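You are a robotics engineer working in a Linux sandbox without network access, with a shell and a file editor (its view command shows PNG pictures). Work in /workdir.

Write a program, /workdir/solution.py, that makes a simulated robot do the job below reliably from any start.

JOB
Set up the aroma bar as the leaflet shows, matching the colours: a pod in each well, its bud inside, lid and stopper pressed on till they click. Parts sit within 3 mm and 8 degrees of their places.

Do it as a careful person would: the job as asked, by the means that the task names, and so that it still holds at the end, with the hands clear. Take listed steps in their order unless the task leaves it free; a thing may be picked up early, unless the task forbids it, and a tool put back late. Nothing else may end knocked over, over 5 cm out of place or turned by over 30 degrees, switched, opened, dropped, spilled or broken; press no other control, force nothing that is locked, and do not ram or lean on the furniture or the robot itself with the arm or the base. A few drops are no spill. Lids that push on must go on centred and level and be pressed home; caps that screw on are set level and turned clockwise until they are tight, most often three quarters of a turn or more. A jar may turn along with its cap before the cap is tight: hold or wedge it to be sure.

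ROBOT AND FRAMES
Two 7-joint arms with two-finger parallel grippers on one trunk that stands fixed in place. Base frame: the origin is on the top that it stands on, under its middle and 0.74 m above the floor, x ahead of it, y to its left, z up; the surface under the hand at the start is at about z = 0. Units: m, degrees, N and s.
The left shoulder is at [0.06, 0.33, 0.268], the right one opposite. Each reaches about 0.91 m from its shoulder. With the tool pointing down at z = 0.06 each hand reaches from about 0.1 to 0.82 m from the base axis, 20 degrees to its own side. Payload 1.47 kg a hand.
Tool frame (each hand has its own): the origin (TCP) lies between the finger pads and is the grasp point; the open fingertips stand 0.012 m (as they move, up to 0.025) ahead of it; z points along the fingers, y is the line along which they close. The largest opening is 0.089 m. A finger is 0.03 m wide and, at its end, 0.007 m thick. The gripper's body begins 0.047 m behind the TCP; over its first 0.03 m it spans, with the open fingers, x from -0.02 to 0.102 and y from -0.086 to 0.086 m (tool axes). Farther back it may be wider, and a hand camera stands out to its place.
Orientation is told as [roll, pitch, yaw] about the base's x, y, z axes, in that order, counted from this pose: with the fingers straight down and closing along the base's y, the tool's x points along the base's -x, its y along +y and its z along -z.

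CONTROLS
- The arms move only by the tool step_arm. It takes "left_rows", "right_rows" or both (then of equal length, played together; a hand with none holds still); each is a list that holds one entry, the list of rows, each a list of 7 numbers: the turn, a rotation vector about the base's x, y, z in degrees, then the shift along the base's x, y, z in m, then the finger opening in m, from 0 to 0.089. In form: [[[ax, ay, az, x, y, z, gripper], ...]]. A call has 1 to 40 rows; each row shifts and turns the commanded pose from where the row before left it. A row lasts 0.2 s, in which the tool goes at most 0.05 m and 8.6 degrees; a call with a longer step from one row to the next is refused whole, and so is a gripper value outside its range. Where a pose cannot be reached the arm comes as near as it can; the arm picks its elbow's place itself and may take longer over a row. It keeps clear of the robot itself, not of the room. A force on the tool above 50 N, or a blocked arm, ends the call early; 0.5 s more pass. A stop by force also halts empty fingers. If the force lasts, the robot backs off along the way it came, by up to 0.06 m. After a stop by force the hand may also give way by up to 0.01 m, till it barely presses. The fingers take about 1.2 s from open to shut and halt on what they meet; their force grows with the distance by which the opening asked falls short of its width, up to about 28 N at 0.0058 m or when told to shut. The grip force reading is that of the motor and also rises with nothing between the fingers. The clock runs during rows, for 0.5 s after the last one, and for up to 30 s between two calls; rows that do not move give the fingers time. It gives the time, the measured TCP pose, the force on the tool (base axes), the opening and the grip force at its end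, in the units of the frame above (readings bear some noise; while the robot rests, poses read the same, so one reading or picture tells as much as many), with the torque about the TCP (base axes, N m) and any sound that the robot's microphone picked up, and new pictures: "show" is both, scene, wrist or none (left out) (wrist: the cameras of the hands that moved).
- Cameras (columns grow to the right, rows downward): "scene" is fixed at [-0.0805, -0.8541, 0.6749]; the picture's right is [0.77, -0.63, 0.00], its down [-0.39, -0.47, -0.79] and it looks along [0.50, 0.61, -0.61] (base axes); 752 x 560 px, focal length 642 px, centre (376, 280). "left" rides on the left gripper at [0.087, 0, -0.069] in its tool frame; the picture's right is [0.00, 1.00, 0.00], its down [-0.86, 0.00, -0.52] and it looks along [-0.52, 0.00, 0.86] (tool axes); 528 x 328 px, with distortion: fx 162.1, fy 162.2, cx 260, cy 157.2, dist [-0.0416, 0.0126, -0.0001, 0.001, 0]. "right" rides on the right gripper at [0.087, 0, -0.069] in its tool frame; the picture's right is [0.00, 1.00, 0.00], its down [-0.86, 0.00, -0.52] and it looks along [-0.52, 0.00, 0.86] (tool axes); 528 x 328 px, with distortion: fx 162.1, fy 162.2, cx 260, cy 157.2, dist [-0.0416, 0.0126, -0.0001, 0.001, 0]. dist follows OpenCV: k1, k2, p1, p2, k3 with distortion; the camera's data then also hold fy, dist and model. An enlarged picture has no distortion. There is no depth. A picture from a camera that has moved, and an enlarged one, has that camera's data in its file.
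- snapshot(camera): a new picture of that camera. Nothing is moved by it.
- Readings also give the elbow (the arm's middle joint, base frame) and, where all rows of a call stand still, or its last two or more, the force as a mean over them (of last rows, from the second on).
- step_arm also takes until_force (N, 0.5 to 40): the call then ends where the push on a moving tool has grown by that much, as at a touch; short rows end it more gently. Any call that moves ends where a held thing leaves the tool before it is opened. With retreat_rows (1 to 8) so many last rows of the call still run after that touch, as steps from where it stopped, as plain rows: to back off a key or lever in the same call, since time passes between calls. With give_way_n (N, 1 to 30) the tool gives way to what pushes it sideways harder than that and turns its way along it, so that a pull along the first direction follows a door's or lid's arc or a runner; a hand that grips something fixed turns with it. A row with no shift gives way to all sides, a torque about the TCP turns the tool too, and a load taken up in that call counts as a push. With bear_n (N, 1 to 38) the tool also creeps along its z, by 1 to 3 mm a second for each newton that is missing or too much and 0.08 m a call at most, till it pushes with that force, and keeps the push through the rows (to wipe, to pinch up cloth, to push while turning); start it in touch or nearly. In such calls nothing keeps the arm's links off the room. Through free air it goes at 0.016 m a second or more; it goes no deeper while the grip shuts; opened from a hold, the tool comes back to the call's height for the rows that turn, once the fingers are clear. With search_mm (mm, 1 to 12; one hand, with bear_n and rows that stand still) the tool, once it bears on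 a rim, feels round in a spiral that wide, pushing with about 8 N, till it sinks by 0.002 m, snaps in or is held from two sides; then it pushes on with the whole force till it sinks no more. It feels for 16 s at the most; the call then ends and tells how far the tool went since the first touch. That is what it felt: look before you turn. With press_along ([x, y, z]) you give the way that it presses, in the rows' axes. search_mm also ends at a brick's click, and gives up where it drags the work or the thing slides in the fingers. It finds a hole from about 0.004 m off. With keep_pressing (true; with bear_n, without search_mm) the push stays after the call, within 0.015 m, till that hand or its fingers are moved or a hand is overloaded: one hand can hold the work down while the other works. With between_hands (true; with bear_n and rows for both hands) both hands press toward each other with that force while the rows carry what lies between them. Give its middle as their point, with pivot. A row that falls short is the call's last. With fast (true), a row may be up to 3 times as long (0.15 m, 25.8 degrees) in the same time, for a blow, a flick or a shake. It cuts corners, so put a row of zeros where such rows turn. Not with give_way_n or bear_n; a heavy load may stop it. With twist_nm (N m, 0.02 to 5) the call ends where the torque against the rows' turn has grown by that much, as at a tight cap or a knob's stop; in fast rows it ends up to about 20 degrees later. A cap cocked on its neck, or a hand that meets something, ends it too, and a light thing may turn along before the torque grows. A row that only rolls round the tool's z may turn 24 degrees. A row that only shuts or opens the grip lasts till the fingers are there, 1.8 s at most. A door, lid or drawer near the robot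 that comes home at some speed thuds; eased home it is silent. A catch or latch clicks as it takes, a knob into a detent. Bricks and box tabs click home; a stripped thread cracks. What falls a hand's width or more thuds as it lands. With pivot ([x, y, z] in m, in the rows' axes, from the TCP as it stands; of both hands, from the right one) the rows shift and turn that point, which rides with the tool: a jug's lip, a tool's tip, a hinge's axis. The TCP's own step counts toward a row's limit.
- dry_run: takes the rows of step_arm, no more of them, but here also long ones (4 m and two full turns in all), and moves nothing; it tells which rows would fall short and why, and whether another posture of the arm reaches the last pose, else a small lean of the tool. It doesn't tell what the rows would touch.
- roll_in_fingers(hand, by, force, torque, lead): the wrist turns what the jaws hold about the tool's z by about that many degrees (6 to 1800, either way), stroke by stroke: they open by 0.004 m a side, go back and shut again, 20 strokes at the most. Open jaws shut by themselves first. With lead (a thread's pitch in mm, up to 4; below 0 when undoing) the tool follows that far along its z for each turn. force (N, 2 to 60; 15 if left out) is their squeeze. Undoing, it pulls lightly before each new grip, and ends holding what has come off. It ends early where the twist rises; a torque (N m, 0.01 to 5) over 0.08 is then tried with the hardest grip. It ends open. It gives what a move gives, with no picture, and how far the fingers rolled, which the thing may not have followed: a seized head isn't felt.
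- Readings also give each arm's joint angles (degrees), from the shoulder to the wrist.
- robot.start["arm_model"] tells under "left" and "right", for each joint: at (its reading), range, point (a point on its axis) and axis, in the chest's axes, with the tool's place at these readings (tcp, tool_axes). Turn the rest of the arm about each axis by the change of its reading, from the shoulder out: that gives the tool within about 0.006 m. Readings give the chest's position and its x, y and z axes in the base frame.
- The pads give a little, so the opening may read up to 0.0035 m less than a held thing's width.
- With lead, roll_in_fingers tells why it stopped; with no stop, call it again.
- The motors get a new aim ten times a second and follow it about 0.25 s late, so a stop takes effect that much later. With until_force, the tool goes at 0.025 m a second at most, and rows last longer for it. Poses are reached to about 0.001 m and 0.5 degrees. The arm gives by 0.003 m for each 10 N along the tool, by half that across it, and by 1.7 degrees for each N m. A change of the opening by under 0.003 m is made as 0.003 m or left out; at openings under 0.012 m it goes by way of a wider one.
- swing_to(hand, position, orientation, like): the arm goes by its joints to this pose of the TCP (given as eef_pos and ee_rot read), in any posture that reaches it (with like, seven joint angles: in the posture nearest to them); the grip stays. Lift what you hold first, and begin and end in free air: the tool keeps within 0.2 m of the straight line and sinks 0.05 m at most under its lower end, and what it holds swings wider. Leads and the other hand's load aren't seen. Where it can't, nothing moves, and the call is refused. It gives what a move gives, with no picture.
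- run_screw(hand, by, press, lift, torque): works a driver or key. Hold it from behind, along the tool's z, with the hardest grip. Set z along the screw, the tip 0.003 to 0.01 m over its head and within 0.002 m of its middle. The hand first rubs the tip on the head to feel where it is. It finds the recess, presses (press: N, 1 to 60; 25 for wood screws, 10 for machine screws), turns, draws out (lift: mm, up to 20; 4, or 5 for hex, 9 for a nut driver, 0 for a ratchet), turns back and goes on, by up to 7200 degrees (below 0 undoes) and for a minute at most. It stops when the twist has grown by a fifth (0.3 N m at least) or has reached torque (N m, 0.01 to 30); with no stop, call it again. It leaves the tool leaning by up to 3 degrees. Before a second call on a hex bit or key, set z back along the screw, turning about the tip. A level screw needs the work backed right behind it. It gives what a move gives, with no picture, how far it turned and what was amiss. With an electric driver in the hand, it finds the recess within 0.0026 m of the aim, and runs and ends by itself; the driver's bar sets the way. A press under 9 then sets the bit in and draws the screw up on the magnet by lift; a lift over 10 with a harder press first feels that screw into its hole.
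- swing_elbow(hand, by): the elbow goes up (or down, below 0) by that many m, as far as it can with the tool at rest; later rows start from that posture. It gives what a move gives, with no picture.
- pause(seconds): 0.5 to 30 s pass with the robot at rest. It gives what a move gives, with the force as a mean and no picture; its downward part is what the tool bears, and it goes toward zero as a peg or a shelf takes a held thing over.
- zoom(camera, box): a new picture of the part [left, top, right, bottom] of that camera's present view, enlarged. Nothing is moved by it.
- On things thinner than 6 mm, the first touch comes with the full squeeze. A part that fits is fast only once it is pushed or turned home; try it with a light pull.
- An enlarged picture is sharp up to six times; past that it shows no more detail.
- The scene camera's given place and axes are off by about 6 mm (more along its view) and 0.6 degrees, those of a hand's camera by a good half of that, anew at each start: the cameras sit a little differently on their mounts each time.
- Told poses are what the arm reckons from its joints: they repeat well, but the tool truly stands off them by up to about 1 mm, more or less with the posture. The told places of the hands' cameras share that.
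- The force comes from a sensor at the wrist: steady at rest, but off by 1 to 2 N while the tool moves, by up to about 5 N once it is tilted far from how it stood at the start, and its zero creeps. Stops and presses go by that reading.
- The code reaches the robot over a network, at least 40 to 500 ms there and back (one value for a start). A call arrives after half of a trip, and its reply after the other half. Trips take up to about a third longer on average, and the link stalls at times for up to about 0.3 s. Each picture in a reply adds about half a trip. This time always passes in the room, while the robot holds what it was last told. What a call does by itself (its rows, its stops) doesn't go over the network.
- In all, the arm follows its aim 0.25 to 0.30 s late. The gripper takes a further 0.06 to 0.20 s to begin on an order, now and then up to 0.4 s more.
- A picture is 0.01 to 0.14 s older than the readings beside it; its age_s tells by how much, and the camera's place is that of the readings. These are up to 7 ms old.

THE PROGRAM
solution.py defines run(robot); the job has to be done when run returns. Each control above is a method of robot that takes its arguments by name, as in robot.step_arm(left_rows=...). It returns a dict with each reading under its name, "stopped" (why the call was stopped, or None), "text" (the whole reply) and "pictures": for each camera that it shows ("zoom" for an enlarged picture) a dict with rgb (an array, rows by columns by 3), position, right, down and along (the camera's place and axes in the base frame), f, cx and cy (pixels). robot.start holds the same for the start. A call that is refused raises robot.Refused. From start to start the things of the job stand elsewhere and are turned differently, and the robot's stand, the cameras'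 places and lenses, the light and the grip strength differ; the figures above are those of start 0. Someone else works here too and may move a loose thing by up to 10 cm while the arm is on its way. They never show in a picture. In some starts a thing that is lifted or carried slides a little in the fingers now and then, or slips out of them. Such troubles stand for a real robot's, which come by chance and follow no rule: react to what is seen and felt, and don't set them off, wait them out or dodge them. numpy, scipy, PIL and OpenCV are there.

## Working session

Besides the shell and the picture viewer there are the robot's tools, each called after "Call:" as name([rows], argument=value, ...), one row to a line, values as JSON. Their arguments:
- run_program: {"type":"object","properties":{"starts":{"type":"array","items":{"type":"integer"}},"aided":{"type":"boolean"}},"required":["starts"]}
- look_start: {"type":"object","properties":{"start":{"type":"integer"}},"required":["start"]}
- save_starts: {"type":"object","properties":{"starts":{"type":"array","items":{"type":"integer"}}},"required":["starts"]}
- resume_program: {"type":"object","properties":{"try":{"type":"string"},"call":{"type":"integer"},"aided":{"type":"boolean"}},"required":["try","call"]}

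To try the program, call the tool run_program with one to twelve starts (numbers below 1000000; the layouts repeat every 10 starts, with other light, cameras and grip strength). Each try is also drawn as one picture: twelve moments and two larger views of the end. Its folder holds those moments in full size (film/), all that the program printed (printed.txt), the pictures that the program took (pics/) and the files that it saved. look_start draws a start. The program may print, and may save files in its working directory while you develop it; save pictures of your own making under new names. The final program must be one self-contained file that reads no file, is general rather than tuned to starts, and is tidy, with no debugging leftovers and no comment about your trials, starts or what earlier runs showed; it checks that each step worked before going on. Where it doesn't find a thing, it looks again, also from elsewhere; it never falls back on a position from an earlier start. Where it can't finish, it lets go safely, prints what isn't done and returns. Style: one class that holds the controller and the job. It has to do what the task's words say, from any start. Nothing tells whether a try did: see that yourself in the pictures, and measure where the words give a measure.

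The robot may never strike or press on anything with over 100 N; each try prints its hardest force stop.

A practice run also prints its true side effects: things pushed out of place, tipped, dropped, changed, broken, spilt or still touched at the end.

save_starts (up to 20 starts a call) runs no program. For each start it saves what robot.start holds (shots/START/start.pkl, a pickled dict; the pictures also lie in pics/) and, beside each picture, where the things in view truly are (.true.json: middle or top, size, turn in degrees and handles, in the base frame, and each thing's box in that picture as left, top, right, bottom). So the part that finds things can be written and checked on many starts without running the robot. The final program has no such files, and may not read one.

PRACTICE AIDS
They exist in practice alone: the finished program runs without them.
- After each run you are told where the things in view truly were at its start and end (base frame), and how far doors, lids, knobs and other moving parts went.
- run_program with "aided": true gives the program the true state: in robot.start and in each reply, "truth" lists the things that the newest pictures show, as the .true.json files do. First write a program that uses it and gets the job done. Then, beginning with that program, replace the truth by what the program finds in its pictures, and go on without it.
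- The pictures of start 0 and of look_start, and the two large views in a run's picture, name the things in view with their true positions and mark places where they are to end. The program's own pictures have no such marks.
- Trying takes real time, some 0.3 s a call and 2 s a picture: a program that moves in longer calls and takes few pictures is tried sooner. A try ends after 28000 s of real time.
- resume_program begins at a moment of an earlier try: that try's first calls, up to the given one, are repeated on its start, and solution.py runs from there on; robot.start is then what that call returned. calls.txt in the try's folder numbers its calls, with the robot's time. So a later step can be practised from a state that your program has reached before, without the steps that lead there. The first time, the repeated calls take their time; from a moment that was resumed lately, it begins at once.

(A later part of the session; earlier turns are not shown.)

```bash
cd /workdir && sed -n 520,1050p core.py
```

```text
            middle = np.array([lens.size[0] / 2, 0])
        else:
            tcp, frame = self.tool_pose(self.hand)
            local = lens.axes.T @ (frame.T @ (point - tcp) - lens.place)
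            flat = local[:2] / local[2]
            spread = flat @ flat
            middle = lens.middle + lens.f * flat * (1 + lens.radial[0] * spread + lens.radial[1] * spread ** 2)
            half = lens.size * min(lens.f * radius * np.sqrt(1 + spread) / local[2] / lens.size[1], 0.5)
        middle = np.clip(middle, half, lens.size - half)
        box = np.round(np.r_[middle - half, middle + half]).astype(int).tolist()
        return self.view_of(self.hand, self.robot.zoom(camera=self.hand, box=box)["pictures"]["zoom"])

    def view_of(self, hand, picture):
        rgb = cv2.GaussianBlur(np.asarray(picture["rgb"], np.float32) / 255, (0, 0), 0.7)
        return Record(hand=hand, place=np.array(picture["position"]), axes=self.picture_axes(picture),
                      f=picture["f"], middle=np.array([picture["cx"], picture["cy"]]) - 0.5,
                      size=np.array(rgb.shape[1::-1]), rgb=rgb, layers={})

    def balance_colours(self, views):
        """Takes a camera's colour cast from the nearly grey pixels of its views of the table."""
        pixels = np.vstack([view.rgb[::4, ::4].reshape(-1, 3) for view in views])
        grey = pixels[pixels.min(1) > np.maximum(0.7 * pixels.max(1), 0.1)]
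        if len(grey):
            self.gains[views[0].hand] = np.median(grey[:, 1:2] / grey, 0)

    def layer(self, view, name):
        """Each pixel's hue or grain, or how much it has of a colour, of whiteness or of fine detail."""
        if name not in view.layers:
            hue, saturation, value = cv2.split(cv2.cvtColor(view.rgb * self.gains[view.hand], cv2.COLOR_RGB2HSV))
            if name == "white":
                layer = np.log(value * (1 - saturation) + 0.05)
            elif name == "hue":
                layer = hue
            elif name == "grain":
                layer = np.log((cv2.GaussianBlur(value, (0, 0), 1.5) + 0.05) / (cv2.GaussianBlur(value, (0, 0), 6) + 0.05))
            elif name == "detail":
                layer = cv2.morphologyEx(np.log(value + 0.1), cv2.MORPH_GRADIENT, np.ones((3, 3), np.uint8))
            else:
                middle, width, weight = HUES[name]
                off = np.abs((hue - middle + 180) % 360 - 180)
                layer = np.clip(3 * (1 - off / width), 0, 1) * weight * saturation * value / (value + 0.06)
            view.layers[name] = layer.astype(np.float32)
        return view.layers[name]

    def camera(self, view):
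        """Place and axes of the camera that took a view, its mounting error allowed for."""
        error = self.mount_error[view.hand]
        return view.place + view.axes @ error[:3], view.axes @ cv2.Rodrigues(error[3:])[0]

    def project(self, view, points):
        """Pixels of points, and whether each lies in the picture."""
        place, axes = self.camera(view)
        local = (points - place) @ axes
        pixels = view.middle + view.f * local[..., :2] / np.maximum(local[..., 2:], 0.01)
        return pixels, (local[..., 2] > 0.01) & ((pixels >= 0) & (pixels <= view.size - 1)).all(-1)

    def sample(self, view, name, points):
        """A layer's values at points of the room; NaN outside the picture."""
        pixels, seen = self.project(view, points)
        index = np.rint(pixels * seen[..., None]).astype(np.int32)
        return np.where(seen, self.layer(view, name)[index[..., 1], index[..., 0]], np.nan)

    # ---------------------------------------------------------------- fitting outlines

    def pieces(self, part, eye):
        """Convex pieces that, painted in turn, show a part's colour to an eye at this place in its frame.

        Each is its points, how much of the colour behind shows through it, and how much it adds.
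        """
        if part.kind == "label":
            corners = np.array([(x, y, 0) for x, y in product((-1, 1), repeat=2)]) * [*LABEL_HALF, 0]
            return [(corners + [WELLS[part.colour], LABEL_Y, PLINTH_TOP], 0, 1)]
        pieces = [(self.rings(profile), 0, 1) for profile in part.shape.outline]
        if part.kind == "lid":
            pieces.append((self.rings([(LID_WINDOW, part.shape.half if eye[2] > 0 else LID_UNDERSIDE)]), 0.1, 0))
        if part.kind == "pod" and eye[2] > POD_GLASS[0][1]:
            pieces.append((self.rings(POD_GLASS), 0.4, 0))
            if eye[2] > part.shape.half:
                mirrored = 0.7 * self.unit(eye)[2] ** 4
                pieces.append((self.rings([(POD_BORE, part.shape.half)]), (1 - mirrored) / 0.4, mirrored))
        return pieces

    def paint(self, view, part, centre, frame):
        """How a part should look: a patch of the picture, its corner, and each piece's outline (room, picture)."""
        eye = (view.place - centre) @ frame
        pieces, outlines = self.pieces(part, eye), []
        for points, _, _ in pieces:
            points = points @ frame.T + centre
            pixels = self.project(view, points)[0].astype(np.float32)
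            hull = cv2.convexHull(pixels, returnPoints=False)[:, 0]
            outlines.append((points[hull], pixels[hull]))
        rim = int(np.clip(0.005 * view.f / np.linalg.norm(eye), 3, 40))
        pixels = np.vstack([pixels for _, pixels in outlines])
        low = np.clip(pixels.min(0) - rim, 0, view.size - 1).astype(int)
        high = np.clip(pixels.max(0) + rim + 1, low + 1, view.size).astype(int)
        patch = np.zeros((high - low)[::-1], np.float32)
        for (_, kept, added), (_, pixels) in zip(pieces, outlines):
            polygon = np.rint((pixels - low) * 8).astype(np.int32)
            inside = cv2.fillConvexPoly(np.zeros(patch.shape, np.uint8), polygon, 1, shift=3) > 0
            patch[inside] = patch[inside] * kept + added
        return Record(patch=patch, low=low, high=high, rim=rim, outlines=outlines)

    @staticmethod
    def drop(image, spots, normals):
        """How much an image's value falls across each spot, going along its normal."""
        before, after = (cv2.remap(image, (spots + way * normals).astype(np.float32), None, cv2.INTER_LINEAR,
                                   borderMode=cv2.BORDER_REPLICATE) for way in (-1.5, 1.5))
        return before - after

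    def edges(self, view, part, centre, frame, span):
        """Looks across a part's expected edges, up to span either way, for where the colour changes.

        Gives points on the edges, the direction in the room that moves each across its edge, how
        far along that the edge was seen, and how clear it is (0 to 1).
        """
        place, axes = self.camera(view)
        painted = self.paint(view, part, centre, frame)
        scale = view.f / max((painted.outlines[0][0].mean(0) - place) @ axes[:, 2], 0.02)
        points, normals = [], []
        for corners, pixels in painted.outlines:
            sides = np.roll(pixels, -1, 0) - pixels
            run = np.r_[0, np.cumsum(np.linalg.norm(sides, axis=1) + 1e-6)]
            count = int(np.clip(run[-1] / scale / 0.0015, 12, 72))
            at = np.interp((np.arange(count) + 0.5) / count * run[-1], run, np.arange(len(run)))
            side, share = at.astype(int), at[:, None] % 1
            points.append(corners[side] * (1 - share) + np.roll(corners, -1, 0)[side] * share)
            normals.append(self.unit(sides[side] @ [[0, -1], [1, 0]]))
        points, normals = np.vstack(points), np.vstack(normals)
        spots, seen = self.project(view, points)
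        expected = self.drop(painted.patch, spots[:, None] - painted.low, normals[:, None])
        seen &= np.abs(expected[:, 0]) > 0.3
        normals *= np.sign(expected)
        steps = np.linspace(-1, 1, 33) * (span * scale + 2)
        drop = self.drop(self.layer(view, part.layer), spots[:, None] + steps[:, None] * normals[:, None], normals[:, None])
        drop = np.maximum(drop, 0)
        peak = np.argmax(drop * (1 - 0.6 * np.linspace(-1, 1, 33) ** 2), 1)
        near = drop ** 4 * (np.abs(steps - steps[peak, None]) < 2.5) + 1e-12
        offsets = (near * steps).sum(1) / near.sum(1) * ((points - place) @ axes[:, 2]) / view.f
        across = np.c_[normals, -(normals * (spots - view.middle)).sum(1) / view.f] @ axes.T
        clarity = np.clip((drop[np.arange(len(peak)), peak] / np.maximum(np.abs(expected[:, 0]), 0.5) - 0.05) / 0.08, 0, 1)
        return [values[seen] for values in (points, across, offsets, clarity)]

    def fit(self, views, parts, centre, frame, slack, spans=SPANS, calibrate=False):
        """Fits the edges of parts that share one pose to views.

        slack is how far the pose may be off: along x, y, z (m) and about x, y, z (degrees). With
        calibrate, the working hand's camera mounting is fitted too. Gives middle, frame and, for
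        each view, the share of the outline that lies on an edge.
        """
        prior = np.r_[slack[:3], np.radians(slack[3:]), [0.004] * 3, [0.008] * 3] * np.repeat([1, calibrate], 6)
        prior = 1 / np.maximum(prior, 1e-7) ** 2
        roughness = 0.0015 if parts[0].kind == "bud" else 0.0004
        moved = np.r_[np.zeros(6), self.mount_error[self.hand] if calibrate else np.zeros(6)]
        for span in spans:
            slopes, misses, clarities, limits = [], [], [], []
            for view in views:
                place, axes = self.camera(view)
                edges = [self.edges(view, part, centre, frame, span) for part in parts]
                points, across, miss, clarity = map(np.concatenate, zip(*edges))
                slopes.append(np.c_[across, np.cross(points - centre, across),
                                    -across @ axes, -np.cross(points - place, across) @ axes])
                misses.append(miss)
                clarities.append(clarity)
                limits.append(roughness + 0.7 * np.linalg.norm(centre - place) / view.f)
            slope, miss, clarity = np.vstack(slopes), np.concatenate(misses), np.concatenate(clarities)
            step = np.zeros(12)
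            for width in (span, span / 2, span / 4):
                weight = clarity / (1 + ((miss - slope @ step) / max(width, roughness)) ** 2) ** 2 / 0.001 ** 2
                step = np.linalg.solve(slope.T * weight @ slope + np.diag(prior),
                                       slope.T @ (weight * miss) - prior * moved)
            moved += step
            centre, frame = centre + step[:3], cv2.Rodrigues(step[3:6])[0] @ frame
            if calibrate:
                self.mount_error[self.hand] = moved[6:].copy()
        shares = [np.sum(clarity * np.exp(-0.5 * ((miss - slope @ step) / limit) ** 2)) / max(len(miss), 20)
                  for slope, miss, clarity, limit in zip(slopes, misses, clarities, limits)]
        return centre, frame, np.array(shares)

    def overlap(self, view, part, centre, frame):
        """How well a part's colour fills its shape and stays out of the surroundings (0 to 1)."""
        painted = self.paint(view, part, centre, frame)
        (left, top), (right, bottom), patch = painted.low, painted.high, painted.patch
        if patch.max() < 0.9:
            return 0.0
        own, kindred = (self.layer(view, name)[top:bottom, left:right] for name in (part.layer, part.colour))
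        around = cv2.distanceTransform((patch == 0).astype(np.uint8), cv2.DIST_L2, 3) <= painted.rim
        full = max(np.percentile(own[patch > 0.9], 60), 0.25)
        seen = np.clip(1.4 * np.where(patch > 0, own, np.maximum(own, kindred)) / full - 0.2, 0, 1) * around
        cut_off = min(1.3 * np.count_nonzero(patch) / (cv2.contourArea(painted.outlines[0][1]) + 1), 1)
        return cut_off * np.minimum(seen, patch).sum() / np.maximum(seen, patch).sum()

    # ---------------------------------------------------------------- finding things

    def probes(self, name, inset):
        """Pairs of points on a flat thing, as (layer, points where it is high, points where it is low)."""
        def border(x, y, z=0.0):
            long, short = np.linspace(-0.85, 0.85, 6), (-0.6, 0.0, 0.6)
            spots = [(t, s) for s in (-1, 1) for t in long] + [(s, t) for s in (-1, 1) for t in short]
            return np.c_[np.array(spots) * [x, y], np.full(len(spots), z)], np.c_[np.trunc(spots), np.zeros(len(spots))]

        if name == "plinth":
            pairs = []
            for colour, x in WELLS.items():
                label, out = border(*LABEL_HALF)
                label, out = label[::2] + [x, LABEL_Y, PLINTH_TOP], out[::2]
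                well = [self.rings([(radius, PLINTH_TOP)], 4) @ self.turn(UP, 45) + [x, WELL_Y, 0]
                        for radius in (0.018, 0.045)]
                pairs.append((colour, np.vstack([label - 0.003 * out, well[0]]), np.vstack([label + 0.004 * out, well[1]])))
            return pairs
        if name == "leaflet":
            lean = self.turn([1, 0, 0], 90 - LEAFLET_LEAN)
            edge, out = border(LEAFLET_HALF, LEAFLET_FACE / 2)
            edge, out = (edge + [0, LEAFLET_FACE / 2, 0]) @ lean.T, out @ lean.T
            return [("white", edge - inset * out, edge + inset * out)]
        x, y, z = SLABS[name]
        edge, out = border(x, y, 2 * z)
        if name == "dish":
            return [("detail", edge - 0.002 * out, edge + 0.012 * out)]
        return [("wood", edge - inset * out, edge + (inset + 0.004) * out)]

    def find_flat(self, name, views, spots, yaws):
        """The pose (x, y, yaw) of the plinth, dish, block or leaflet that fits best, and its score."""
        def scores(poses, inset):
            frames, total, seen = self.turn(UP, poses[:, 2]).transpose(0, 2, 1), 0.0, 0.0
            origins = (poses * [1, 1, 0])[:, None]
            pairs = self.probes(name, inset)
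            for layer, high, low in pairs:
                high, low = high @ frames + origins, low @ frames + origins
                for view in views:
                    contrast = np.clip((self.sample(view, layer, high) - self.sample(view, layer, low)) / 0.3, -1, 1)
                    total = total + np.nansum(contrast, 1) / contrast.shape[1] / len(pairs)
                    seen = seen + np.isfinite(contrast).mean(1) / len(pairs)
            return total / (seen + 0.15 * len(views))

        poses = np.array([(x, y, yaw) for (x, y), yaw in product(spots, yaws)])
        rough = np.concatenate([scores(chunk, 0.02) for chunk in np.array_split(poses, len(poses) // 4000 + 1)])
        poses = poses[np.argsort(-rough)[:24]]
        moves = np.array(list(product((0, -1, 1), repeat=3))) * [1, 1, 350]
        for step in (0.012, 0.008, 0.006, 0.004, 0.003, 0.002, 0.001):
            trials = poses[:, None] + moves * step
            score = scores(trials.reshape(-1, 3), max(1.3 * step, 0.005)).reshape(len(poses), -1)
            poses = trials[np.arange(len(poses)), score.argmax(1)]
        return poses[score.max(1).argmax()], score.max()

    @staticmethod
    def grid(middle, half, step):
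        """Spots (x, y) in a rectangle."""
< truncated lines 248-289 >
...axes @ np.append((middle - view.middle) / view.f, 1)
                depth = (height - place[2]) / min(way[2], -0.1)
                if min(sides) > 3 and smallest < max(sides) * depth / view.f < largest:
                    rays.append((view, place, self.unit(way), place + depth * way))
        places = [ray[3] for ray in rays]
        for (view_a, a, along_a, _), (view_b, b, along_b, _) in combinations(rays, 2):
            if view_a is not view_b and along_a @ along_b < 0.98:
                s, t = np.linalg.lstsq(np.c_[along_a, -along_b], b - a, rcond=None)[0]
                on_a, on_b = a + s * along_a, b + t * along_b
                if np.linalg.norm(on_a - on_b) < 0.015 and -0.015 < on_a[2] < 0.1:
                    places.append((on_a + on_b) / 2)
        misses = np.array([np.linalg.norm(np.cross(places - place, way), axis=1) for _, place, way, _ in rays])
        votes, found = np.exp(-(misses / 0.01) ** 2) * (misses < 0.015), []
        while votes.any():
            best = votes.sum(0).argmax()
            if min(np.linalg.norm(places[best][:2] - arm.point[0, :2]) for arm in self.arms.values()) < 0.9:
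                found.append(Record(centre=places[best], votes=votes[:, best].sum()))
            votes[votes[:, best] > 0] = 0
        return found

    def support_gap(self, part, centre, axis):
        """How far a part in this pose would hang over (or sink into) the surface under it."""
        levels = [0.0]
        for middle, frame, half in self.solids(part):
            level = middle[2] + (half[-1] if abs(frame[2, 2]) > 0.7 else half[0])
            if level < centre[2] and self.distance(np.append(centre[:2], middle[2]), [(middle, frame, half)]) < 0:
                levels.append(level)
        return centre[2] - self.rest_height(part, axis) - max(levels)

    def match(self, part, views, centre, axis, slack, spans=SPANS):
        """A part's pose fitted from a guess, with a score from 0 to 1."""
        centre, frame, shares = self.fit(views, [part], centre, self.frame_of(axis), slack, spans)
        scores = [np.sqrt(share * self.overlap(view, part, centre, frame)) for view, share in zip(views, shares)]
        return Record(centre=centre, axis=frame[:, 2], score=np.mean(scores))

    def settle(self, part, views, pose):
        """The pose made level and set on its support, if it is close to that and fits as well so."""
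        tilt = 90 * np.round(self.tilt_of(pose.axis) / 90)
        axis = self.turn(UP, self.heading_of(pose.axis)) @ self.turn([0, 1, 0], tilt) @ UP
        gap = self.support_gap(part, pose.centre, axis)
        if abs(tilt - self.tilt_of(pose.axis)) < 25 and abs(gap) < 0.006:
            rested = self.match(part, views, pose.centre - gap * UP, axis, (0.01, 0.01, 0, 0, 0, 20))
            if rested.score > pose.score - 0.08:
                return Record(centre=rested.centre, axis=rested.axis, score=max(rested.score, pose.score))
        doubt = min(abs(self.support_gap(part, pose.centre, pose.axis)) * 15, 0.1)
        sunk = max(0, self.rest_height(part, pose.axis) - pose.centre[2] - 0.005)
        return Record(centre=pose.centre, axis=pose.axis, score=pose.score - 0.02 - doubt - 15 * sunk)

    def guesses(self, part, views):
        """For each patch of a part's colour and size: its middle for each way up that the part may lie."""
        shape = part.shape
        coloured = np.mean([shape.outline[0][0][1], shape.outline[0][-1][1]])
        size = 2 * max(shape.radius, shape.half)
        headings = np.arange(0, 180 if part.kind == "bud" else 360, 45.0)
        axes = [UP, -UP, *self.turn(UP, headings)[:, :, 0]]
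        blobs = [blob for blob in self.blobs(views, part.layer, 0.55 * size, 1.9 * size, 0.012)
                 if not self.is_print(blob.centre)]
        return [[(blob.centre - coloured * axis, axis) for axis in axes] for blob in blobs]

    def close_fits(self, part, views):
        """The poses that a loose part may have in close views, whichever way up it lies."""
        found = []
        resting = [(pose.centre, way * pose.axis) for pose in self.sightings(part, views)[:2] for way in (1, -1)]
        for guesses in filter(None, [resting] + self.guesses(part, views)[:3]):
            poses = [self.match(part, views, centre, axis, (0.02, 0.02, 0.02, 15, 15, 30)) for centre, axis in guesses]
            least = max(max(pose.score for pose in poses) - 0.15, 0.3)
            found += [self.settle(part, views, pose) for pose in poses if pose.score > least]
        return [Record(**vars(pose), seated=False) for pose in found if pose.score > 0.52]

    def find_part(self, part, views):
        """The best fitting pose of a loose part where its look-alike does not fit better; None if it is unseen."""
        rivals = self.close_fits(self.sibling(part, LOOK_ALIKES[part.kind]), views)
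        found = [pose for pose in self.close_fits(part, views) if not any(
            rival.score > pose.score and self.apart(rival.centre, pose.centre) < part.shape.radius for rival in rivals)]
        return max(found, key=lambda pose: pose.score, default=None)

    def sightings(self, part, views):
        """Resting poses that a part seems to have in distant views, each judged on its own."""
        found = []
        for guesses in self.guesses(part, views)[:10]:
            spot = guesses[0][0]
            showing = sorted((view for view in views if self.project(view, spot)[1]),
                             key=lambda view: np.linalg.norm(view.place - spot))[:5]
            wanted, poses = (len(showing) + 1) // 2, []
            for centre, axis in guesses[:1] + guesses[2:6] if part.kind not in CLICKING else guesses[:1]:
                centre = centre - self.support_gap(part, centre, axis) * UP
                fits = [self.match(part, [view], centre, axis, (0.008, 0.008, 0, 0, 0, 30), (0.009, 0.005, 0.002))
                        for view in showing if self.overlap(view, part, centre, self.frame_of(axis)) > 0.1]
                fits = sorted(fits, key=lambda fit: -fit.score)[:wanted]
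                if fits:
                    score = sum(fit.score * abs(fit.axis @ fits[0].axis) for fit in fits) / (wanted + 0.2)
                    poses.append(Record(centre=np.mean([fit.centre for fit in fits], 0), axis=fits[0].axis,
                                        score=score - abs(self.tilt_of(axis) - part.shape.tilt) / 600))
            found += sorted(poses, key=lambda pose: -pose.score)[:1]
        return sorted((pose for pose in found if pose.score > 0.3), key=lambda pose: -pose.score)

    def is_print(self, spot):
        """Whether a patch of colour there is a picture on the leaflet, or a well or label of the plinth."""
        x, y, z = self.in_flat("leaflet", spot)
        if abs(x) < LEAFLET_HALF and z * np.tan(np.radians(LEAFLET_LEAN)) - 0.006 < y < 0.3:
            return True
        x, y, z = self.in_flat("plinth", spot)
        return abs(x) < SLABS["plinth"][0] and abs(y) < SLABS["plinth"][1] and z < PLINTH_TOP + 0.004

    def survey(self, sought=None):
        """Looks the whole table over from above with both hands and maps what is on it."""
        views = []
        for hand in sorted(HANDS, key=lambda hand: hand != self.hand):
            self.use(hand)
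            self.rise()
            self.set_opening(0.014)
            for lookout in LOOKOUTS:
                self.travel(*self.outward_pose(self.hand, *lookout))
                views.append(self.look())
            self.balance_colours(views[-len(LOOKOUTS):][:3])
        self.map_flats(views)
        self.use(min(HANDS, key=lambda hand: np.linalg.norm(self.flats["plinth"][:2] - self.arms[hand].point[0, :2])))
        self.calibrate()
        loose = [part for part in self.parts if not part.placed]
        claimed = self.gather_leads(views, loose)
        for part in loose:
            if part is not sought:
                part.pose = claimed.get(part.name, part.pose)
        self.map_rest(views)

    def map_flats(self, views):
        """Finds the plinth and the leaflet in distant views."""
        middles = [blob.centre[:2] for blob in self.blobs(views, "orange", 0.03, 0.15, PLINTH_TOP)[:12]]
        spots = np.vstack([self.grid(middle, 0.04, 0.02) for middle in middles] or [self.grid(*TABLE, 0.025)])
        for name, spots, yaws in (("plinth", spots, np.arange(0, 360, 8)),
                                  ("leaflet", self.grid(*TABLE, 0.025), np.arange(-200, 21, 8))):
            pose, score = self.find_flat(name, views, spots, yaws)
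            if score > 0.15:
                self.flats[name] = pose
            elif name not in self.flats:
                raise RuntimeError(f"the {name} was not found")

    def gather_leads(self, views, parts):
        """Lists for each of these parts where it may be, best first.

        Gives, by name, each part's best place among those that no other part of its colour fits better.
        """
        claims, claimed = [], {part.name: part.pose for part in self.parts if part.pose and not part.placed}
        for part in parts:
            claimed.pop(part.name, None)
            part.leads = self.sightings(part, views)
            for pose in part.leads:
                pose.score -= 0.1 * sum(self.apart(pose.centre, spot) < 0.02 for spot in part.missed_at)
                pose.score += 0.15 * bool(part.pose and self.apart(pose.centre, part.pose.centre) < 0.12)
                claims.append((part, pose))
        for part, pose in sorted(claims, key=lambda claim: -claim[1].score - 10 * claim[0].shape.radius):
            rivals = [other for other in self.parts if other.colour == part.colour and other.name in claimed]
            if any(self.apart(pose.centre, claimed[other.name].centre) < 0.85 * (other.shape.radius + part.shape.radius)
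                   for other in rivals):
                pose.score -= 0.4
            else:
                claimed.setdefault(part.name, pose)
        for part in parts:
            part.leads.sort(key=lambda pose: -pose.score)
        return claimed

    def map_rest(self, views):
        """Finds the block, the dish and whatever else the fingers have to keep clear of."""
        buds = [part.pose.centre for part in self.parts if part.kind == "bud" and part.pose and not part.placed]
        near = self.flats.get("dish", np.median(buds or [TABLE[0]], 0))
        for name, spots, step in (("block", self.grid(*TABLE, 0.025), 20), ("dish", self.grid(near, 0.1, 0.008), 6)):
            pose, score = self.find_flat(name, views, spots, np.arange(0, 180, step))
            if score > 0.1:
                self.flats[name] = pose
        self.clutter = []
        for colour in WELLS:
            for blob in self.blobs(views, colour, 0.04, 0.13, 0.03):
                foot = np.append(blob.centre[:2], 0.003)
                if blob.votes > 1.3 and self.distance(foot, self.solids()) > 0.02 and not self.is_print(foot):
                    self.clutter.append(foot[:2])
        if self.table is None:
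            known = [part.pose.centre[:2] for part in self.parts if part.pose]
            known += [pose[:2] for pose in self.flats.values()] + [arm.point[0, :2] for arm in self.arms.values()]
            self.table = cv2.convexHull(np.array(known, np.float32))

    def viewpoint(self, hand, point, angle, height, yaws=YAWS, part=None, first=None):
        """The cheapest pose that shows a point from about this angle off the vertical, or None.

        After a first viewpoint, it is one with enough parallax, and turned alike if possible.
        """
        lens, best = self.lenses[hand], None
        radius = part.shape.radius + 0.004 if part else 0.02
        start = 1.5 * (radius + max(POD_RIM - point[2], 0) * (point[2] > PLINTH_TOP + 0.01))
        yaws, slants, extras = np.array(list(product(yaws, (0, -14, 14), (0, 0.06)))).T
        for pitch in (0, 15, -15, 30, -30):
            frames = self.tool_frame(yaws, pitch)
            low = self.lifted(np.tile(point, (len(yaws), 1)), frames, self.hand_balls(FULL_OPENING), height)
            sights = frames @ self.turn([0, 1, 0], -np.clip(angle + slants + pitch, 0, 56 if first else 38)) @ UP
            rise = low[:, 2] + extras + (frames @ lens.place)[:, 2] - point[2]
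            tcps = point + sights * (rise / sights[:, 2])[:, None] - frames @ lens.place
            line = point - sights[:, None] * np.linspace(start, 0.2, 18)[:, None]
            gap = self.distance(line, self.solids(part) + self.robot_solids()).min(1)
            hidden, cramped = np.clip(1 - gap / radius, 0, 2), np.maximum(self.arms[hand].point[0, 0] - tcps[:, 0], 0)
            cost = 5 * hidden + 30 * cramped + abs(pitch) / 10 + np.abs(slants) / 5 + 50 * extras
            if first:
                cost += np.where(sights @ first.sight < 0.96, np.linalg.norm(frames - first.poses[0][1], axis=(1, 2)), np.inf)
            choice = self.best_choice(hand, [(tcps, frames, FULL_OPENING, None)], first and first.joints, cost)
            if choice:
                choice.sight = sights[choice.index]
                best = self.cheapest([best, choice])
            if best and best.cost < 2:
                break
        return best

    def calibrate(self):
        """Finds how the working hand's camera sits on its mount, from views of the plinth from all sides."""
        for _ in range(3):
            if self.hand in self.calibrated:
                return
            self.set_opening(FULL_OPENING)
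            shoulder = self.arms[self.hand].point[0]
            labels = [self.on_flat("plinth", [x, LABEL_Y, PLINTH_TOP]) for x in WELLS.values()]
            outward = self.heading_of(labels[1] - shoulder) + 180
            views = []
            for turned, height in ((-120, 0.1), (-40, 0.17), (40, 0.09), (120, 0.15)):
                yaws = outward + turned + np.array([0.0, -15, 15, -30, 30])
                choices = (self.viewpoint(self.hand, labels[index], 18, height, yaws) for index in (1, 0, 2))
                choice = next(filter(None, choices), None)
                if choice:
                    self.travel(*choice.poses[0])
                    views.append(self.look(labels[1], 0.12))
            if len(views) < 2:
                break
            old = self.flats["plinth"]
            pose, _ = self.find_flat("plinth", views[-1:], self.grid(old, 0.12, 0.01), old[2] + np.arange(-40, 41, 5))
            pose, shares = self.fit_plinth(views, pose, calibrate=True)
            if shares.min() > 0.3:
                self.flats["plinth"] = pose
                break
            self.mount_error[self.hand] = np.zeros(6)
        self.calibrated.add(self.hand)

    def inspect(self, part, angles, height, radius, preferred=None):
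        """Two views, at these angles off the vertical, of the surroundings of where a part is thought to be."""
        for _ in range(5):
            pairs = []
            for hand in HANDS:
                first = self.viewpoint(hand, part.pose.centre, angles[0], height, part=part)
```

```bash
cd /workdir && sed -n 1050,1600p core.py
```

```text
                first = self.viewpoint(hand, part.pose.centre, angles[0], height, part=part)
                second = first and self.viewpoint(hand, part.pose.centre, angles[1], height, part=part, first=first)
                if second:
                    pairs.append(Record(hand=hand, poses=first.poses + second.poses,
                                        cost=first.cost + second.cost + 3 * (hand != preferred)))
            pair = self.cheapest(pairs)
            if not pair:
                break
            with suppress(*self.troubles):
                self.hover(pair, FULL_OPENING)
                view = self.look(part.pose.centre, radius)
                self.travel(*pair.poses[1])
                return [view, self.look(part.pose.centre, radius)]
        return []

    def is_near_seat(self, part):
        return self.apart(part.pose.centre, self.seat_of(part).centre) < 0.025

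    def pose_at_seat(self, part, views):
        """The pose of a pod, lid or stopper that is seen at its place, and whether it is centred and level there."""
        seat = self.seat_of(part).centre
        pose = self.match(part, views, seat + 0.001 * UP, UP, (0.004, 0.004, 0.004, 20, 20, 0))
        well = Record(kind="well", colour=part.colour, layer=part.layer, shape=Record(outline=[WELL_FLOOR]))
        empty = self.match(well, views, seat, UP, (0.001, 0.001, 0.002, 0, 0, 0)).score * (part.kind == "pod")
        pose.seated = (self.apart(pose.centre, seat) < 0.003 and abs(pose.centre[2] - seat[2]) < 0.0038
                       and part.shape.radius * np.hypot(*pose.axis[:2]) < 0.002)
        return pose if pose.score > max(empty, 0.45 if pose.seated else 0.55) else None

    def bud_in_pod(self, part, views):
        """Where a bud is inside its pod, and whether it lies low enough for the lid; None if the pod is empty.

        The bud differs from the pod's floor in hue; its height is where its grain matches in both views.
        """
        flat = self.grid(np.zeros(2), 0.021, 0.0005).reshape(85, 85, 2)
        points = np.dstack([flat, np.zeros(flat.shape[:2])]) + self.seat_of(part).centre
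        inside = np.linalg.norm(flat, axis=2) < 0.0205
        pod_hue, bud_hue = HUES[part.colour][0], HUES[part.layer][0]
        hue = ((self.sample(views[0], "hue", points) - pod_hue + 180) % 360 - 180) * np.sign(bud_hue - pod_hue)
        hue = cv2.medianBlur(np.nan_to_num(hue).astype(np.float32), 5)
        floor, bud = np.percentile(hue[inside], (25, 88))
        patch = cv2.morphologyEx((inside & (hue > (floor + bud) / 2)).astype(np.uint8), cv2.MORPH_OPEN, np.ones((7, 7))) > 0
        if bud - floor < 4.5 or patch.sum() < 400:
            return None
        sight, rises = self.camera(views[0])[0] - points, np.arange(0, 0.032, 0.001)
        levels = points + np.multiply.outer(rises, sight / sight[..., 2:])
        first = np.nan_to_num(self.sample(views[0], "grain", points)) * patch
        second = np.nan_to_num(self.sample(views[1], "grain", levels)) * patch
        both, one, other = (gaussian_filter(a * b, (0, 8, 8)) for a, b in
                            ((first, second), (first[None], first), (second, second)))
        likeness = (both / np.sqrt(one * other + 1e-12))[:, patch]
        sure = likeness.max(0) >= np.percentile(likeness.max(0), 30)
        top = points[patch].mean(0) + np.percentile(rises[likeness.argmax(0)][sure], 75) * UP
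        return Record(centre=top - 0.014 * UP, axis=UP, seated=top[2] < BUD_ROOM)

    def close_look(self, part):
        """The exact pose of a part, and whether that is its place; None if it is not about where it is thought to be."""
        near_seat = self.is_near_seat(part)
        in_pod = near_seat and part.kind == "bud"
        move = None if near_seat else self.plan_to_seat(part, part.pose)
        if near_seat:
            part.pose = self.seat_of(part)
        views = self.inspect(part, (0, 18) if in_pod else (8, 42), 0.06, part.shape.radius + 0.03, move and move.hand)
        if not views:
            return None
        if not near_seat:
            return self.find_part(part, views)
        pose = self.bud_in_pod(part, views) if in_pod else self.pose_at_seat(part, views)
        if pose and pose.seated:
            return pose
        if self.track_plinth():
            return None
        return pose if pose or in_pod else self.find_part(part, views)

    def places_to_look(self, part):
        """Where a part was last seen, what looks like it round there, its own place, and what looks like it anywhere."""
        if part.pose:
            yield part.pose
            self.gather_leads(self.inspect(part, (0, 24), 0.2, 0.22), [part])
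            yield from part.leads[:2]
        if part.handled:
            yield self.seat_of(part)
        self.survey(part)
        yield from part.leads[:4]

    def locate(self, part):
        """Finds a part's exact pose and tells whether it sits in its place."""
        last = part.pose
        for guess in self.places_to_look(part):
            try:
                part.pose = guess
                pose = self.close_look(part)
            finally:
                part.pose = last
            if pose:
                part.pose = pose
                self.clutter = [spot for spot in self.clutter if self.apart(spot, pose.centre) > 0.03]
                return pose.seated
            part.missed_at.append(guess.centre)
        raise RuntimeError("it was not found")

    # ---------------------------------------------------------------- planning grips

    def grip_spot(self, part, axis, limits, bias):
        """Where in the tool frame a part's middle is best held, or None.

        axis is the part's axis in the tool frame. Each limit is the upward direction in that frame
        and how far below the part's middle the fingertips' corners may then reach. bias moves the
        part toward one edge of the pads.
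        """
        spots = self.grid(np.zeros(2), 0.025, 0.0005)
        spots = np.c_[spots[:, 0], np.zeros(len(spots)), spots[:, 1]]
        for up, reach in limits:
            spots = spots[FINGER_HALF_WIDTH * abs(up[0]) + part.shape.radius * abs(up[1]) + spots @ up <= reach + 1e-6]
        if not len(spots):
            return None
        wall = spots[:, None] + np.linspace(*part.shape.wall, 25)[:, None] * axis
        inside = np.minimum(FINGER_HALF_WIDTH - np.abs(wall[..., 0]), np.minimum(-wall[..., 2], 0.034 + wall[..., 2]))
        hold = np.sqrt(np.clip(inside / 0.008, 0, 1)).mean(1)
        best = np.argmax(hold - (100 if bias else 3) * np.abs(spots[:, 0] - bias))
        return spots[best] + self.tip_length(2 * part.shape.radius) * UP if hold[best] > 0.15 else None

    def put_choice(self, hand, grip, goal, start=None, yaws=YAWS, extra=0.0):
        """The best turn about the vertical for setting a part's middle at a goal.

        A grip is a part, its middle and axis in the tool frame, and the tool frame for setting it down.
        """
        part, stages = grip.part, []
        for grip in [grip] + self.righting_grip(part, grip.frame @ grip.axis):
            frames = self.turn(UP, yaws) @ grip.frame
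            tcps = goal - frames @ grip.centre
            opening = 2 * part.shape.radius + 0.01
            balls = np.vstack([self.hand_balls(opening), self.part_balls(part, grip)])
            stages += [(self.lifted(tcps, frames, balls, 0.045), frames, opening, part),
                       (tcps + 0.004 * UP, frames, opening, part)]
        return self.best_choice(hand, stages, start, extra)

    def approaches(self, axis, tilt):
        """Ways to take a part and turn its axis to this tilt: (cost, tool frames to take it, to set it down)."""
        change, heading = tilt - self.tilt_of(axis), self.heading_of(axis)
        sizes = (0, 10, 20, 30) if abs(change) < 20 else np.array([0.39, 0.33, 0.45]) * change
        for rank, size in enumerate(sizes):
            for pitch in {size, -size}:
                if abs(change) < 20 and abs(axis[2]) > 0.95:
                    set_down = self.tool_frame(YAWS, pitch)
                    yield 1.2 * rank, self.turn(self.frame_of(axis)[:, 1], -change) @ set_down, set_down
                    continue
                for way in (1, -1):
                    yaws = heading + 90 - 90 * way + (YAWS if abs(axis[2]) > 0.998 else np.zeros(1))
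                    if abs(pitch - way * change) < 72:
                        yield 1.2 * rank, self.tool_frame(yaws, pitch - way * change), self.tool_frame(yaws, pitch)

    def plan_move(self, part, pose, tilt, reach, goals):
        """The cheapest grip with which a hand can take a part and set it, with its axis at this tilt, on a goal.

        goals gives each hand's possible places for the part's middle. Slanted or lopsided grips
        count for more with a bud, as it falls level only out of an upright, centred one.
        """
        shape, best = part.shape, None
        for (cost, frames, set_down), bias, play in product(self.approaches(pose.axis, tilt),
                                                            (0, 0.008, -0.008), (0.016, 0.008)):
            cost = (cost + 2.0 * bool(bias)) * (4 if part.kind == "bud" else 1) + 2.0 * (play < 0.01)
            if best and cost + 1.0 > best.cost:
                continue
            axis = frames[0].T @ pose.axis
            limits = [(frame[2], self.rest_height(part, pose.axis) - 0.0025) for frame in frames]
            spot = self.grip_spot(part, axis, limits + [(set_down[0][2], reach)], bias)
            if spot is None:
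                continue
            opening = 2 * shape.radius + play + 0.003 * (part.kind == "bud")
            tcps = pose.centre - frames @ spot
            balls = np.vstack([self.hand_balls(opening), self.part_balls(part, Record(centre=spot, axis=axis))])
            lifts = self.lifted(tcps, frames, balls, 0.04) - tcps
            lifts -= 0.06 * self.unit(frames[:, :, 2] * [1, 1, 0]) * self.meets_robot(part, pose, lifts)[:, None]
            stages = [(tcps + share * lifts, frames, opening, part) for share in (1, 0.4, 0)]
            for hand in goals:
                take = self.best_choice(hand, stages, extra=np.where(self.meets_robot(part, pose, lifts), np.inf, cost))
                if not take:
                    continue
                take.opening = opening
                take.grip = Record(part=part, centre=spot, axis=axis, frame=set_down[take.index])
                for goal in goals[hand]:
                    put = self.put_choice(hand, take.grip, goal, take.joints)
                    if put:
                        take.goal, take.cost = goal, take.cost + put.cost
                        best = self.cheapest([best, take])
                        break
        return best

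    def meets_robot(self, part, pose, lifts):
        """For each of these shifts of a part, whether it would bring the part against the robot's trunk."""
        path = pose.centre + np.multiply.outer(np.linspace(0.2, 1, 5), lifts)
        return self.distance(path, self.robot_solids()[:3]).min(0) < np.hypot(part.shape.radius, part.shape.half) + 0.003

    def righting_grip(self, part, axis):
        """The grip (in a list) that will stand a part up from its side; none if it is not to lie so."""
        if part.shape.tilt or abs(axis[2]) > 0.7:
            return []
        frame = self.tool_frame(self.heading_of(axis), 55)
        centre = self.tip_length(2 * part.shape.radius) * UP - 0.006 * frame[2]
        return [Record(part=part, centre=centre, axis=frame.T @ axis, frame=frame)]

    def release_point(self, part):
        """Where a part's middle is when it is let go; the fingers do not fit into a pod."""
        centre = self.seat_of(part).centre
        if part.kind == "bud":
            centre[2] = POD_RIM + part.shape.reach + 0.0015
        return centre

    def plan_to_seat(self, part, pose):
        """A move that takes a part from this pose straight to its place, or None."""
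        if abs(self.tilt_of(pose.axis) - part.shape.tilt) >= 20:
            return None
        return self.plan_move(part, pose, part.shape.tilt, part.shape.reach, dict.fromkeys(HANDS, [self.release_point(part)]))

    def free_spots(self, part, hands):
        """A few roomy places on the table, near the part, that these hands reach with ease."""
        spots = self.grid(*TABLE, 0.02)
        spots = spots[[cv2.pointPolygonTest(self.table, spot, False) > 0 for spot in spots.tolist()]]
        spots = np.c_[spots, np.zeros(len(spots))]
        room = self.distance(spots + 0.005 * UP, self.solids(part) + self.robot_solids())
        cost = np.linalg.norm(spots - part.pose.centre, axis=1) - 6 * np.minimum(room, 0.11)
        for hand in hands:
            reach = np.linalg.norm((spots - self.arms[hand].point[0])[:, :2], axis=1)
            cost += 8 * np.maximum(np.abs(reach - 0.46) - 0.16, 0)
        chosen = []
        for index in np.argsort(cost):
            if room[index] > part.shape.radius + 0.02 and all(self.apart(spots[index], s) > 0.07 for s in chosen):
                chosen.append(spots[index])
        return chosen[:8]

    def plan_to_table(self, part):
        """A move to a free place: one that turns the part toward its right way up, or else one for a better hold."""
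        now, wanted = self.tilt_of(part.pose.axis), part.shape.tilt
        if abs(now - wanted) > 115:
            wanted = 105 if part.kind == "stopper" else 90
        for tilt in dict.fromkeys((wanted, 90 * round(now / 90))):
            axis = self.turn([0, 1, 0], tilt) @ UP
            height = self.rest_height(part, axis)
            if abs(now - tilt) >= 20:
                goals = {hand: [spot + height * UP for spot in self.free_spots(part, [hand])] for hand in HANDS}
            else:
                spots = [spot + height * UP for spot in self.free_spots(part, HANDS)]
                spots = [spot for spot in spots if self.apart(spot, part.pose.centre) > 0.03]
                spots.sort(key=lambda spot: not self.plan_to_seat(part, Record(centre=spot, axis=axis)))
                goals = dict.fromkeys(HANDS, spots)
            if move := self.plan_move(part, part.pose, tilt, height - 0.002, goals):
                return move
        raise RuntimeError("no hand can get hold of it")

    def plan_touch(self, part, points, opening, extra=0.0):
        """The cheapest way to bring the fingertips' lowest edge over some points, and then just short of each."""
        choices = []
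        for hand, pitch in product(HANDS, (0, 10, -10, 20, -20, 30, -30)):
            frames = self.tool_frame(YAWS, pitch)
            tcps = [point - frames @ [-np.sign(pitch) * FINGER_HALF_WIDTH, 0, self.tip_length(opening)] for point in points]
            tcps = [self.lifted(tcps[0], frames, self.hand_balls(opening), 0.02)] + [tcp + 0.004 * UP for tcp in tcps]
            choices.append(self.best_choice(hand, [(tcp, frames, opening, part) for tcp in tcps], None, extra + abs(pitch) / 8))
        if not any(choices):
            raise RuntimeError("the fingertips cannot reach it")
        return self.cheapest(choices)

    # ---------------------------------------------------------------- handling parts

    def hover(self, choice, opening):
        """Takes the chosen hand, with this opening, to the first of its poses."""
        self.use(choice.hand)
        self.calibrate()
        self.rise()
        if self.opening[self.hand] != opening:
            self.set_opening(opening)
        self.travel(*choice.poses[0])

    def last_look(self, part, pose):
        """Makes sure, just before touching a part, that nobody has moved it."""
        views = [self.look(pose.centre, part.shape.radius + 0.025)]
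        seen = self.match(part, views, pose.centre, pose.axis, (0.003, 0.003, 0, 0, 0, 0))
        if seen.score < 0.4 or np.linalg.norm(seen.centre - pose.centre) > 0.005:
            raise RuntimeError("it is no longer where it was seen")

    def take(self, part, move):
        """Picks a part up as planned."""
        (hover, _), (above, _), (target, _) = move.poses
        loose = not self.is_near_seat(part)
        self.hover(move, move.opening)
        if loose:
            self.last_look(part, part.pose)
        try:
            if not self.shift(above, until_force=6):
                self.shift(target, 0.002 if part.kind == "bud" else 0.004, until_force=4)
            if np.linalg.norm(self.reading("eef_pos") - target) > 0.003:
                raise RuntimeError("the fingers met something")
            if loose:
                self.last_look(part, part.pose)
            if not (self.close_gently() if part.kind == "bud" else self.close_firmly(part)):
                raise RuntimeError("the fingers did not close on it properly")
        except RuntimeError:
            self.shunned[self.hand].append(move.joints)
            self.set_opening(move.opening)
            self.shift(hover, 0.015)
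            raise
        tcp, frame = self.tool_pose(self.hand)
        self.held, self.clicked, part.missed_at, part.handled = move.grip, False, [], True
        self.held.centre = frame.T @ (part.pose.centre - tcp) * [1, 0, 1]
        self.shift(hover, 0.015)

    def close_firmly(self, part):
        self.set_opening(2 * part.shape.radius - 0.012)
        return self.holds(part) and self.reading("width") < 2 * part.shape.radius + 0.005

    def close_gently(self):
        """Closes on a bud until it is just held, since a firm grip would crush it.

        The gripper makes no change under 3 mm, so each small step starts from a wider opening.
        """
        for opening in np.arange(BUD_GRIP, 0.007, -0.001):
            self.set_opening(opening)
            forces = []
            for seconds in (1.5, 0.5, 0.5, 0.5):
                self.state.update(self.robot.pause(seconds=seconds))
                forces.append(self.reading("grip_force"))
            if np.mean(forces) > BUD_FORCE:
                return True
            self.set_opening(opening + 0.005)
        return False

    def lower(self, target):
        """Lowers the held part to a target or a little beyond, until it meets what is under it."""
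        above = target + 0.013 * UP
        if not self.shift(above, until_force=5):
            self.shift(above + (above - self.reading("eef_pos")) * [1, 1, 0])
            stride = 0.001 if self.held.part.kind == "bud" else 0.002
            self.shift(self.aim[self.hand] - 0.02 * UP, stride, until_force=3.5)

    def push(self, force, rest):
        """Pushes down in small steps, giving way sideways, until a click or until the force is reached."""
        start = self.reading("eef_pos")
        for _ in range(16):
            load = self.reading("wrist_force") - rest
            if self.clicked or load[2] > force - 1 or self.reading("eef_pos")[2] < start[2] - 0.014:
                break
            step = np.append(np.clip(load[:2] * 0.00012, -0.001, 0.001), -min(0.003, (force - load[2]) * 0.0004))
            if self.shift(self.aim[self.hand] + step):
                break
        self.shift(self.reading("eef_pos"))

    def let_go(self):
        """Opens the fingers a little and lifts them clear."""
        part, (tcp, frame) = self.held.part, self.tool_pose(self.hand)
        part.pose = Record(centre=tcp + frame @ self.held.centre, axis=frame @ self.held.axis)
        self.held = None
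        self.set_opening(2 * part.shape.radius + 0.012)
        self.rise(0.04)

    def set_on_table(self, spots):
        """Sets the held part down on the first of these spots that the hand can reach."""
        height = self.rest_height(self.held.part, self.held.frame @ self.held.axis)
        puts = (self.put_choice(self.hand, self.held, np.append(spot[:2], height)) for spot in spots)
        put = next(filter(None, puts), None)
        if not put:
            raise RuntimeError("no free place can be reached")
        self.travel(*put.poses[0])
        self.lower(put.poses[1][0] - 0.004 * UP)
        self.let_go()

    def carry_to_seat(self, part):
        """Carries the held part over its place, aiming by a fresh look at the plinth; gives the TCP's target."""
        for _ in range(4):
            put = self.put_choice(self.hand, self.held, self.release_point(part))
            if not put:
                raise RuntimeError("its place cannot be reached with this grip")
            hover, frame = put.poses[0]
            self.travel(hover, frame)
            if not self.track_plinth():
                target = self.release_point(part) - self.tool_pose(self.hand)[1] @ self.held.centre
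                self.shift(np.append(target[:2], hover[2]))
                return target
        raise RuntimeError("the plinth cannot be made out from over its place")

    def set_in_place(self, part):
        """Sets the held part into its place, feeling round for that if it does not go in."""
        for offset in np.vstack([np.zeros((2, 3)), self.rings([(0.0015, 0), (0.003, 0)], 4)]):
            target = self.carry_to_seat(part)
            rest = self.reading("wrist_force")
            if part.kind == "bud":
                self.shift(target, 0.002, until_force=3.5)
                if self.track_plinth():
                    continue
            else:
                self.lower(target + offset)
                self.push(7, rest)
            if self.clicked or -0.005 < self.reading("eef_pos")[2] - target[2] < part.shape.proud:
                return self.let_go()
        raise RuntimeError("it does not go in")

    def empty_hand(self):
        """After a mishap, sets down whatever is still held: on a free place, else where the hand is."""
        with suppress(*self.troubles):
            if self.held:
                self.set_on_table(self.free_spots(self.held.part, [self.hand]))
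        with suppress(*self.troubles):
            if self.held:
                self.shift(self.aim[self.hand] * [1, 1, 0], until_force=4)
                self.let_go()

    def press_home(self, part):
        """Presses on a lid or stopper with the fingertips until it clicks."""
        opening = 0.02 if part.kind == "lid" else 0.0
        touch = self.plan_touch(part, [self.seat_of(part).centre + part.shape.half * UP], opening)
        self.hover(touch, opening)
        self.last_look(part, self.seat_of(part))
        rest = self.reading("wrist_force")
        self.shift(touch.poses[1][0] - 0.008 * UP, 0.003, until_force=4)
        self.push(42, rest)
        self.rise(0.02)

    def topple(self, part):
        """Tips over a bud that stands on end in its pod: the shut fingers feel for the rim and stroke just above it."""
        middle = np.append(self.seat_of(part).centre[:2], POD_RIM)
        heading = self.heading_of(part.pose.centre - middle) + 15
        outward = self.turn(UP, heading)[:, 0]
        touch = self.plan_touch(self.sibling(part, "pod"), [middle + reach * outward for reach in (-0.026, 0.044)],
                                0.0, np.abs(np.cos(np.radians(YAWS - heading))))
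        (hover, frame), (rim, _), (start, _) = touch.poses
        self.hover(touch, 0.0)
        self.shift(rim - 0.007 * UP, 0.0015, until_force=4)
        start = np.append(start[:2], self.reading("eef_pos")[2] + 0.001)
        for point in (hover, np.append(start[:2], hover[2]), start):
            self.shift(point, until_force=5)
        lead = np.abs(outward @ frame[:, :2]) @ [FINGER_HALF_WIDTH, FINGER_THICKNESS]
        self.shift(start - (0.053 - lead) * outward, 0.001, until_force=3)
        self.shift(self.reading("eef_pos") + 0.002 * outward + 0.01 * UP, 0.004)
        self.rise(0.02)

    def bring(self, part):
        """Takes a part to its place, or first to a free spot to turn it or to get a better hold."""
        if part.kind == "bud" and self.is_near_seat(part):
            self.topple(part)
        elif move := self.plan_to_seat(part, part.pose):
            self.take(part, move)
            self.set_in_place(part)
        else:
            move = self.plan_to_table(part)
            self.take(part, move)
            self.set_on_table([move.goal])

    # ---------------------------------------------------------------- the job

    def install(self, part):
        """Looks at a part and does what it needs, until it is seen in its place and has clicked if it should."""
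        self.clicked, presses, mishaps = False, 0, 0
        for _ in range(16):
            try:
                if not (self.clicked and part.kind in CLICKING or self.locate(part)):
                    self.bring(part)
                elif self.clicked or part.kind not in CLICKING:
                    part.placed = True
                    return
                elif presses < 3:
                    self.press_home(part)
                    presses += 1
                else:
                    print(f"The {part.name} does not click.")
                    return
            except self.troubles as trouble:
                print(f"The {part.name}: {trouble}.")
                self.empty_hand()
                mishaps += 1
                if mishaps == 8:
                    return
                if mishaps % 3 == 0 and part.pose:
                    self.survey(part)

    def prepare(self):
        """Lifts both hands above everything and moves the right one out of the way."""
        for self.hand in HANDS:
            self.shift(np.append(self.aim[self.hand][:2], HIGH), 0.04)
        tcp, frame = self.outward_pose(self.hand, *PARKED)
        self.swing(tcp, frame, self.postures(self.hand, tcp[None], frame[None])[0][0])
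        self.hand = "left"

    def run(self):
        try:
            self.prepare()
            self.survey()
            for index, part in enumerate(self.parts):
                if all(earlier.placed for earlier in self.parts[:index] if earlier.colour == part.colour):
                    self.install(part)
        except self.troubles as trouble:
            print(f"Giving up: {trouble}.")
        with suppress(*self.troubles):
            self.park()
        missing = [part.name for part in self.parts if not part.placed]
        print(f"Not done: {', '.join(missing)}." if missing else "The aroma bar is set up.")


def run(robot):
    AromaBar(robot).run()
```

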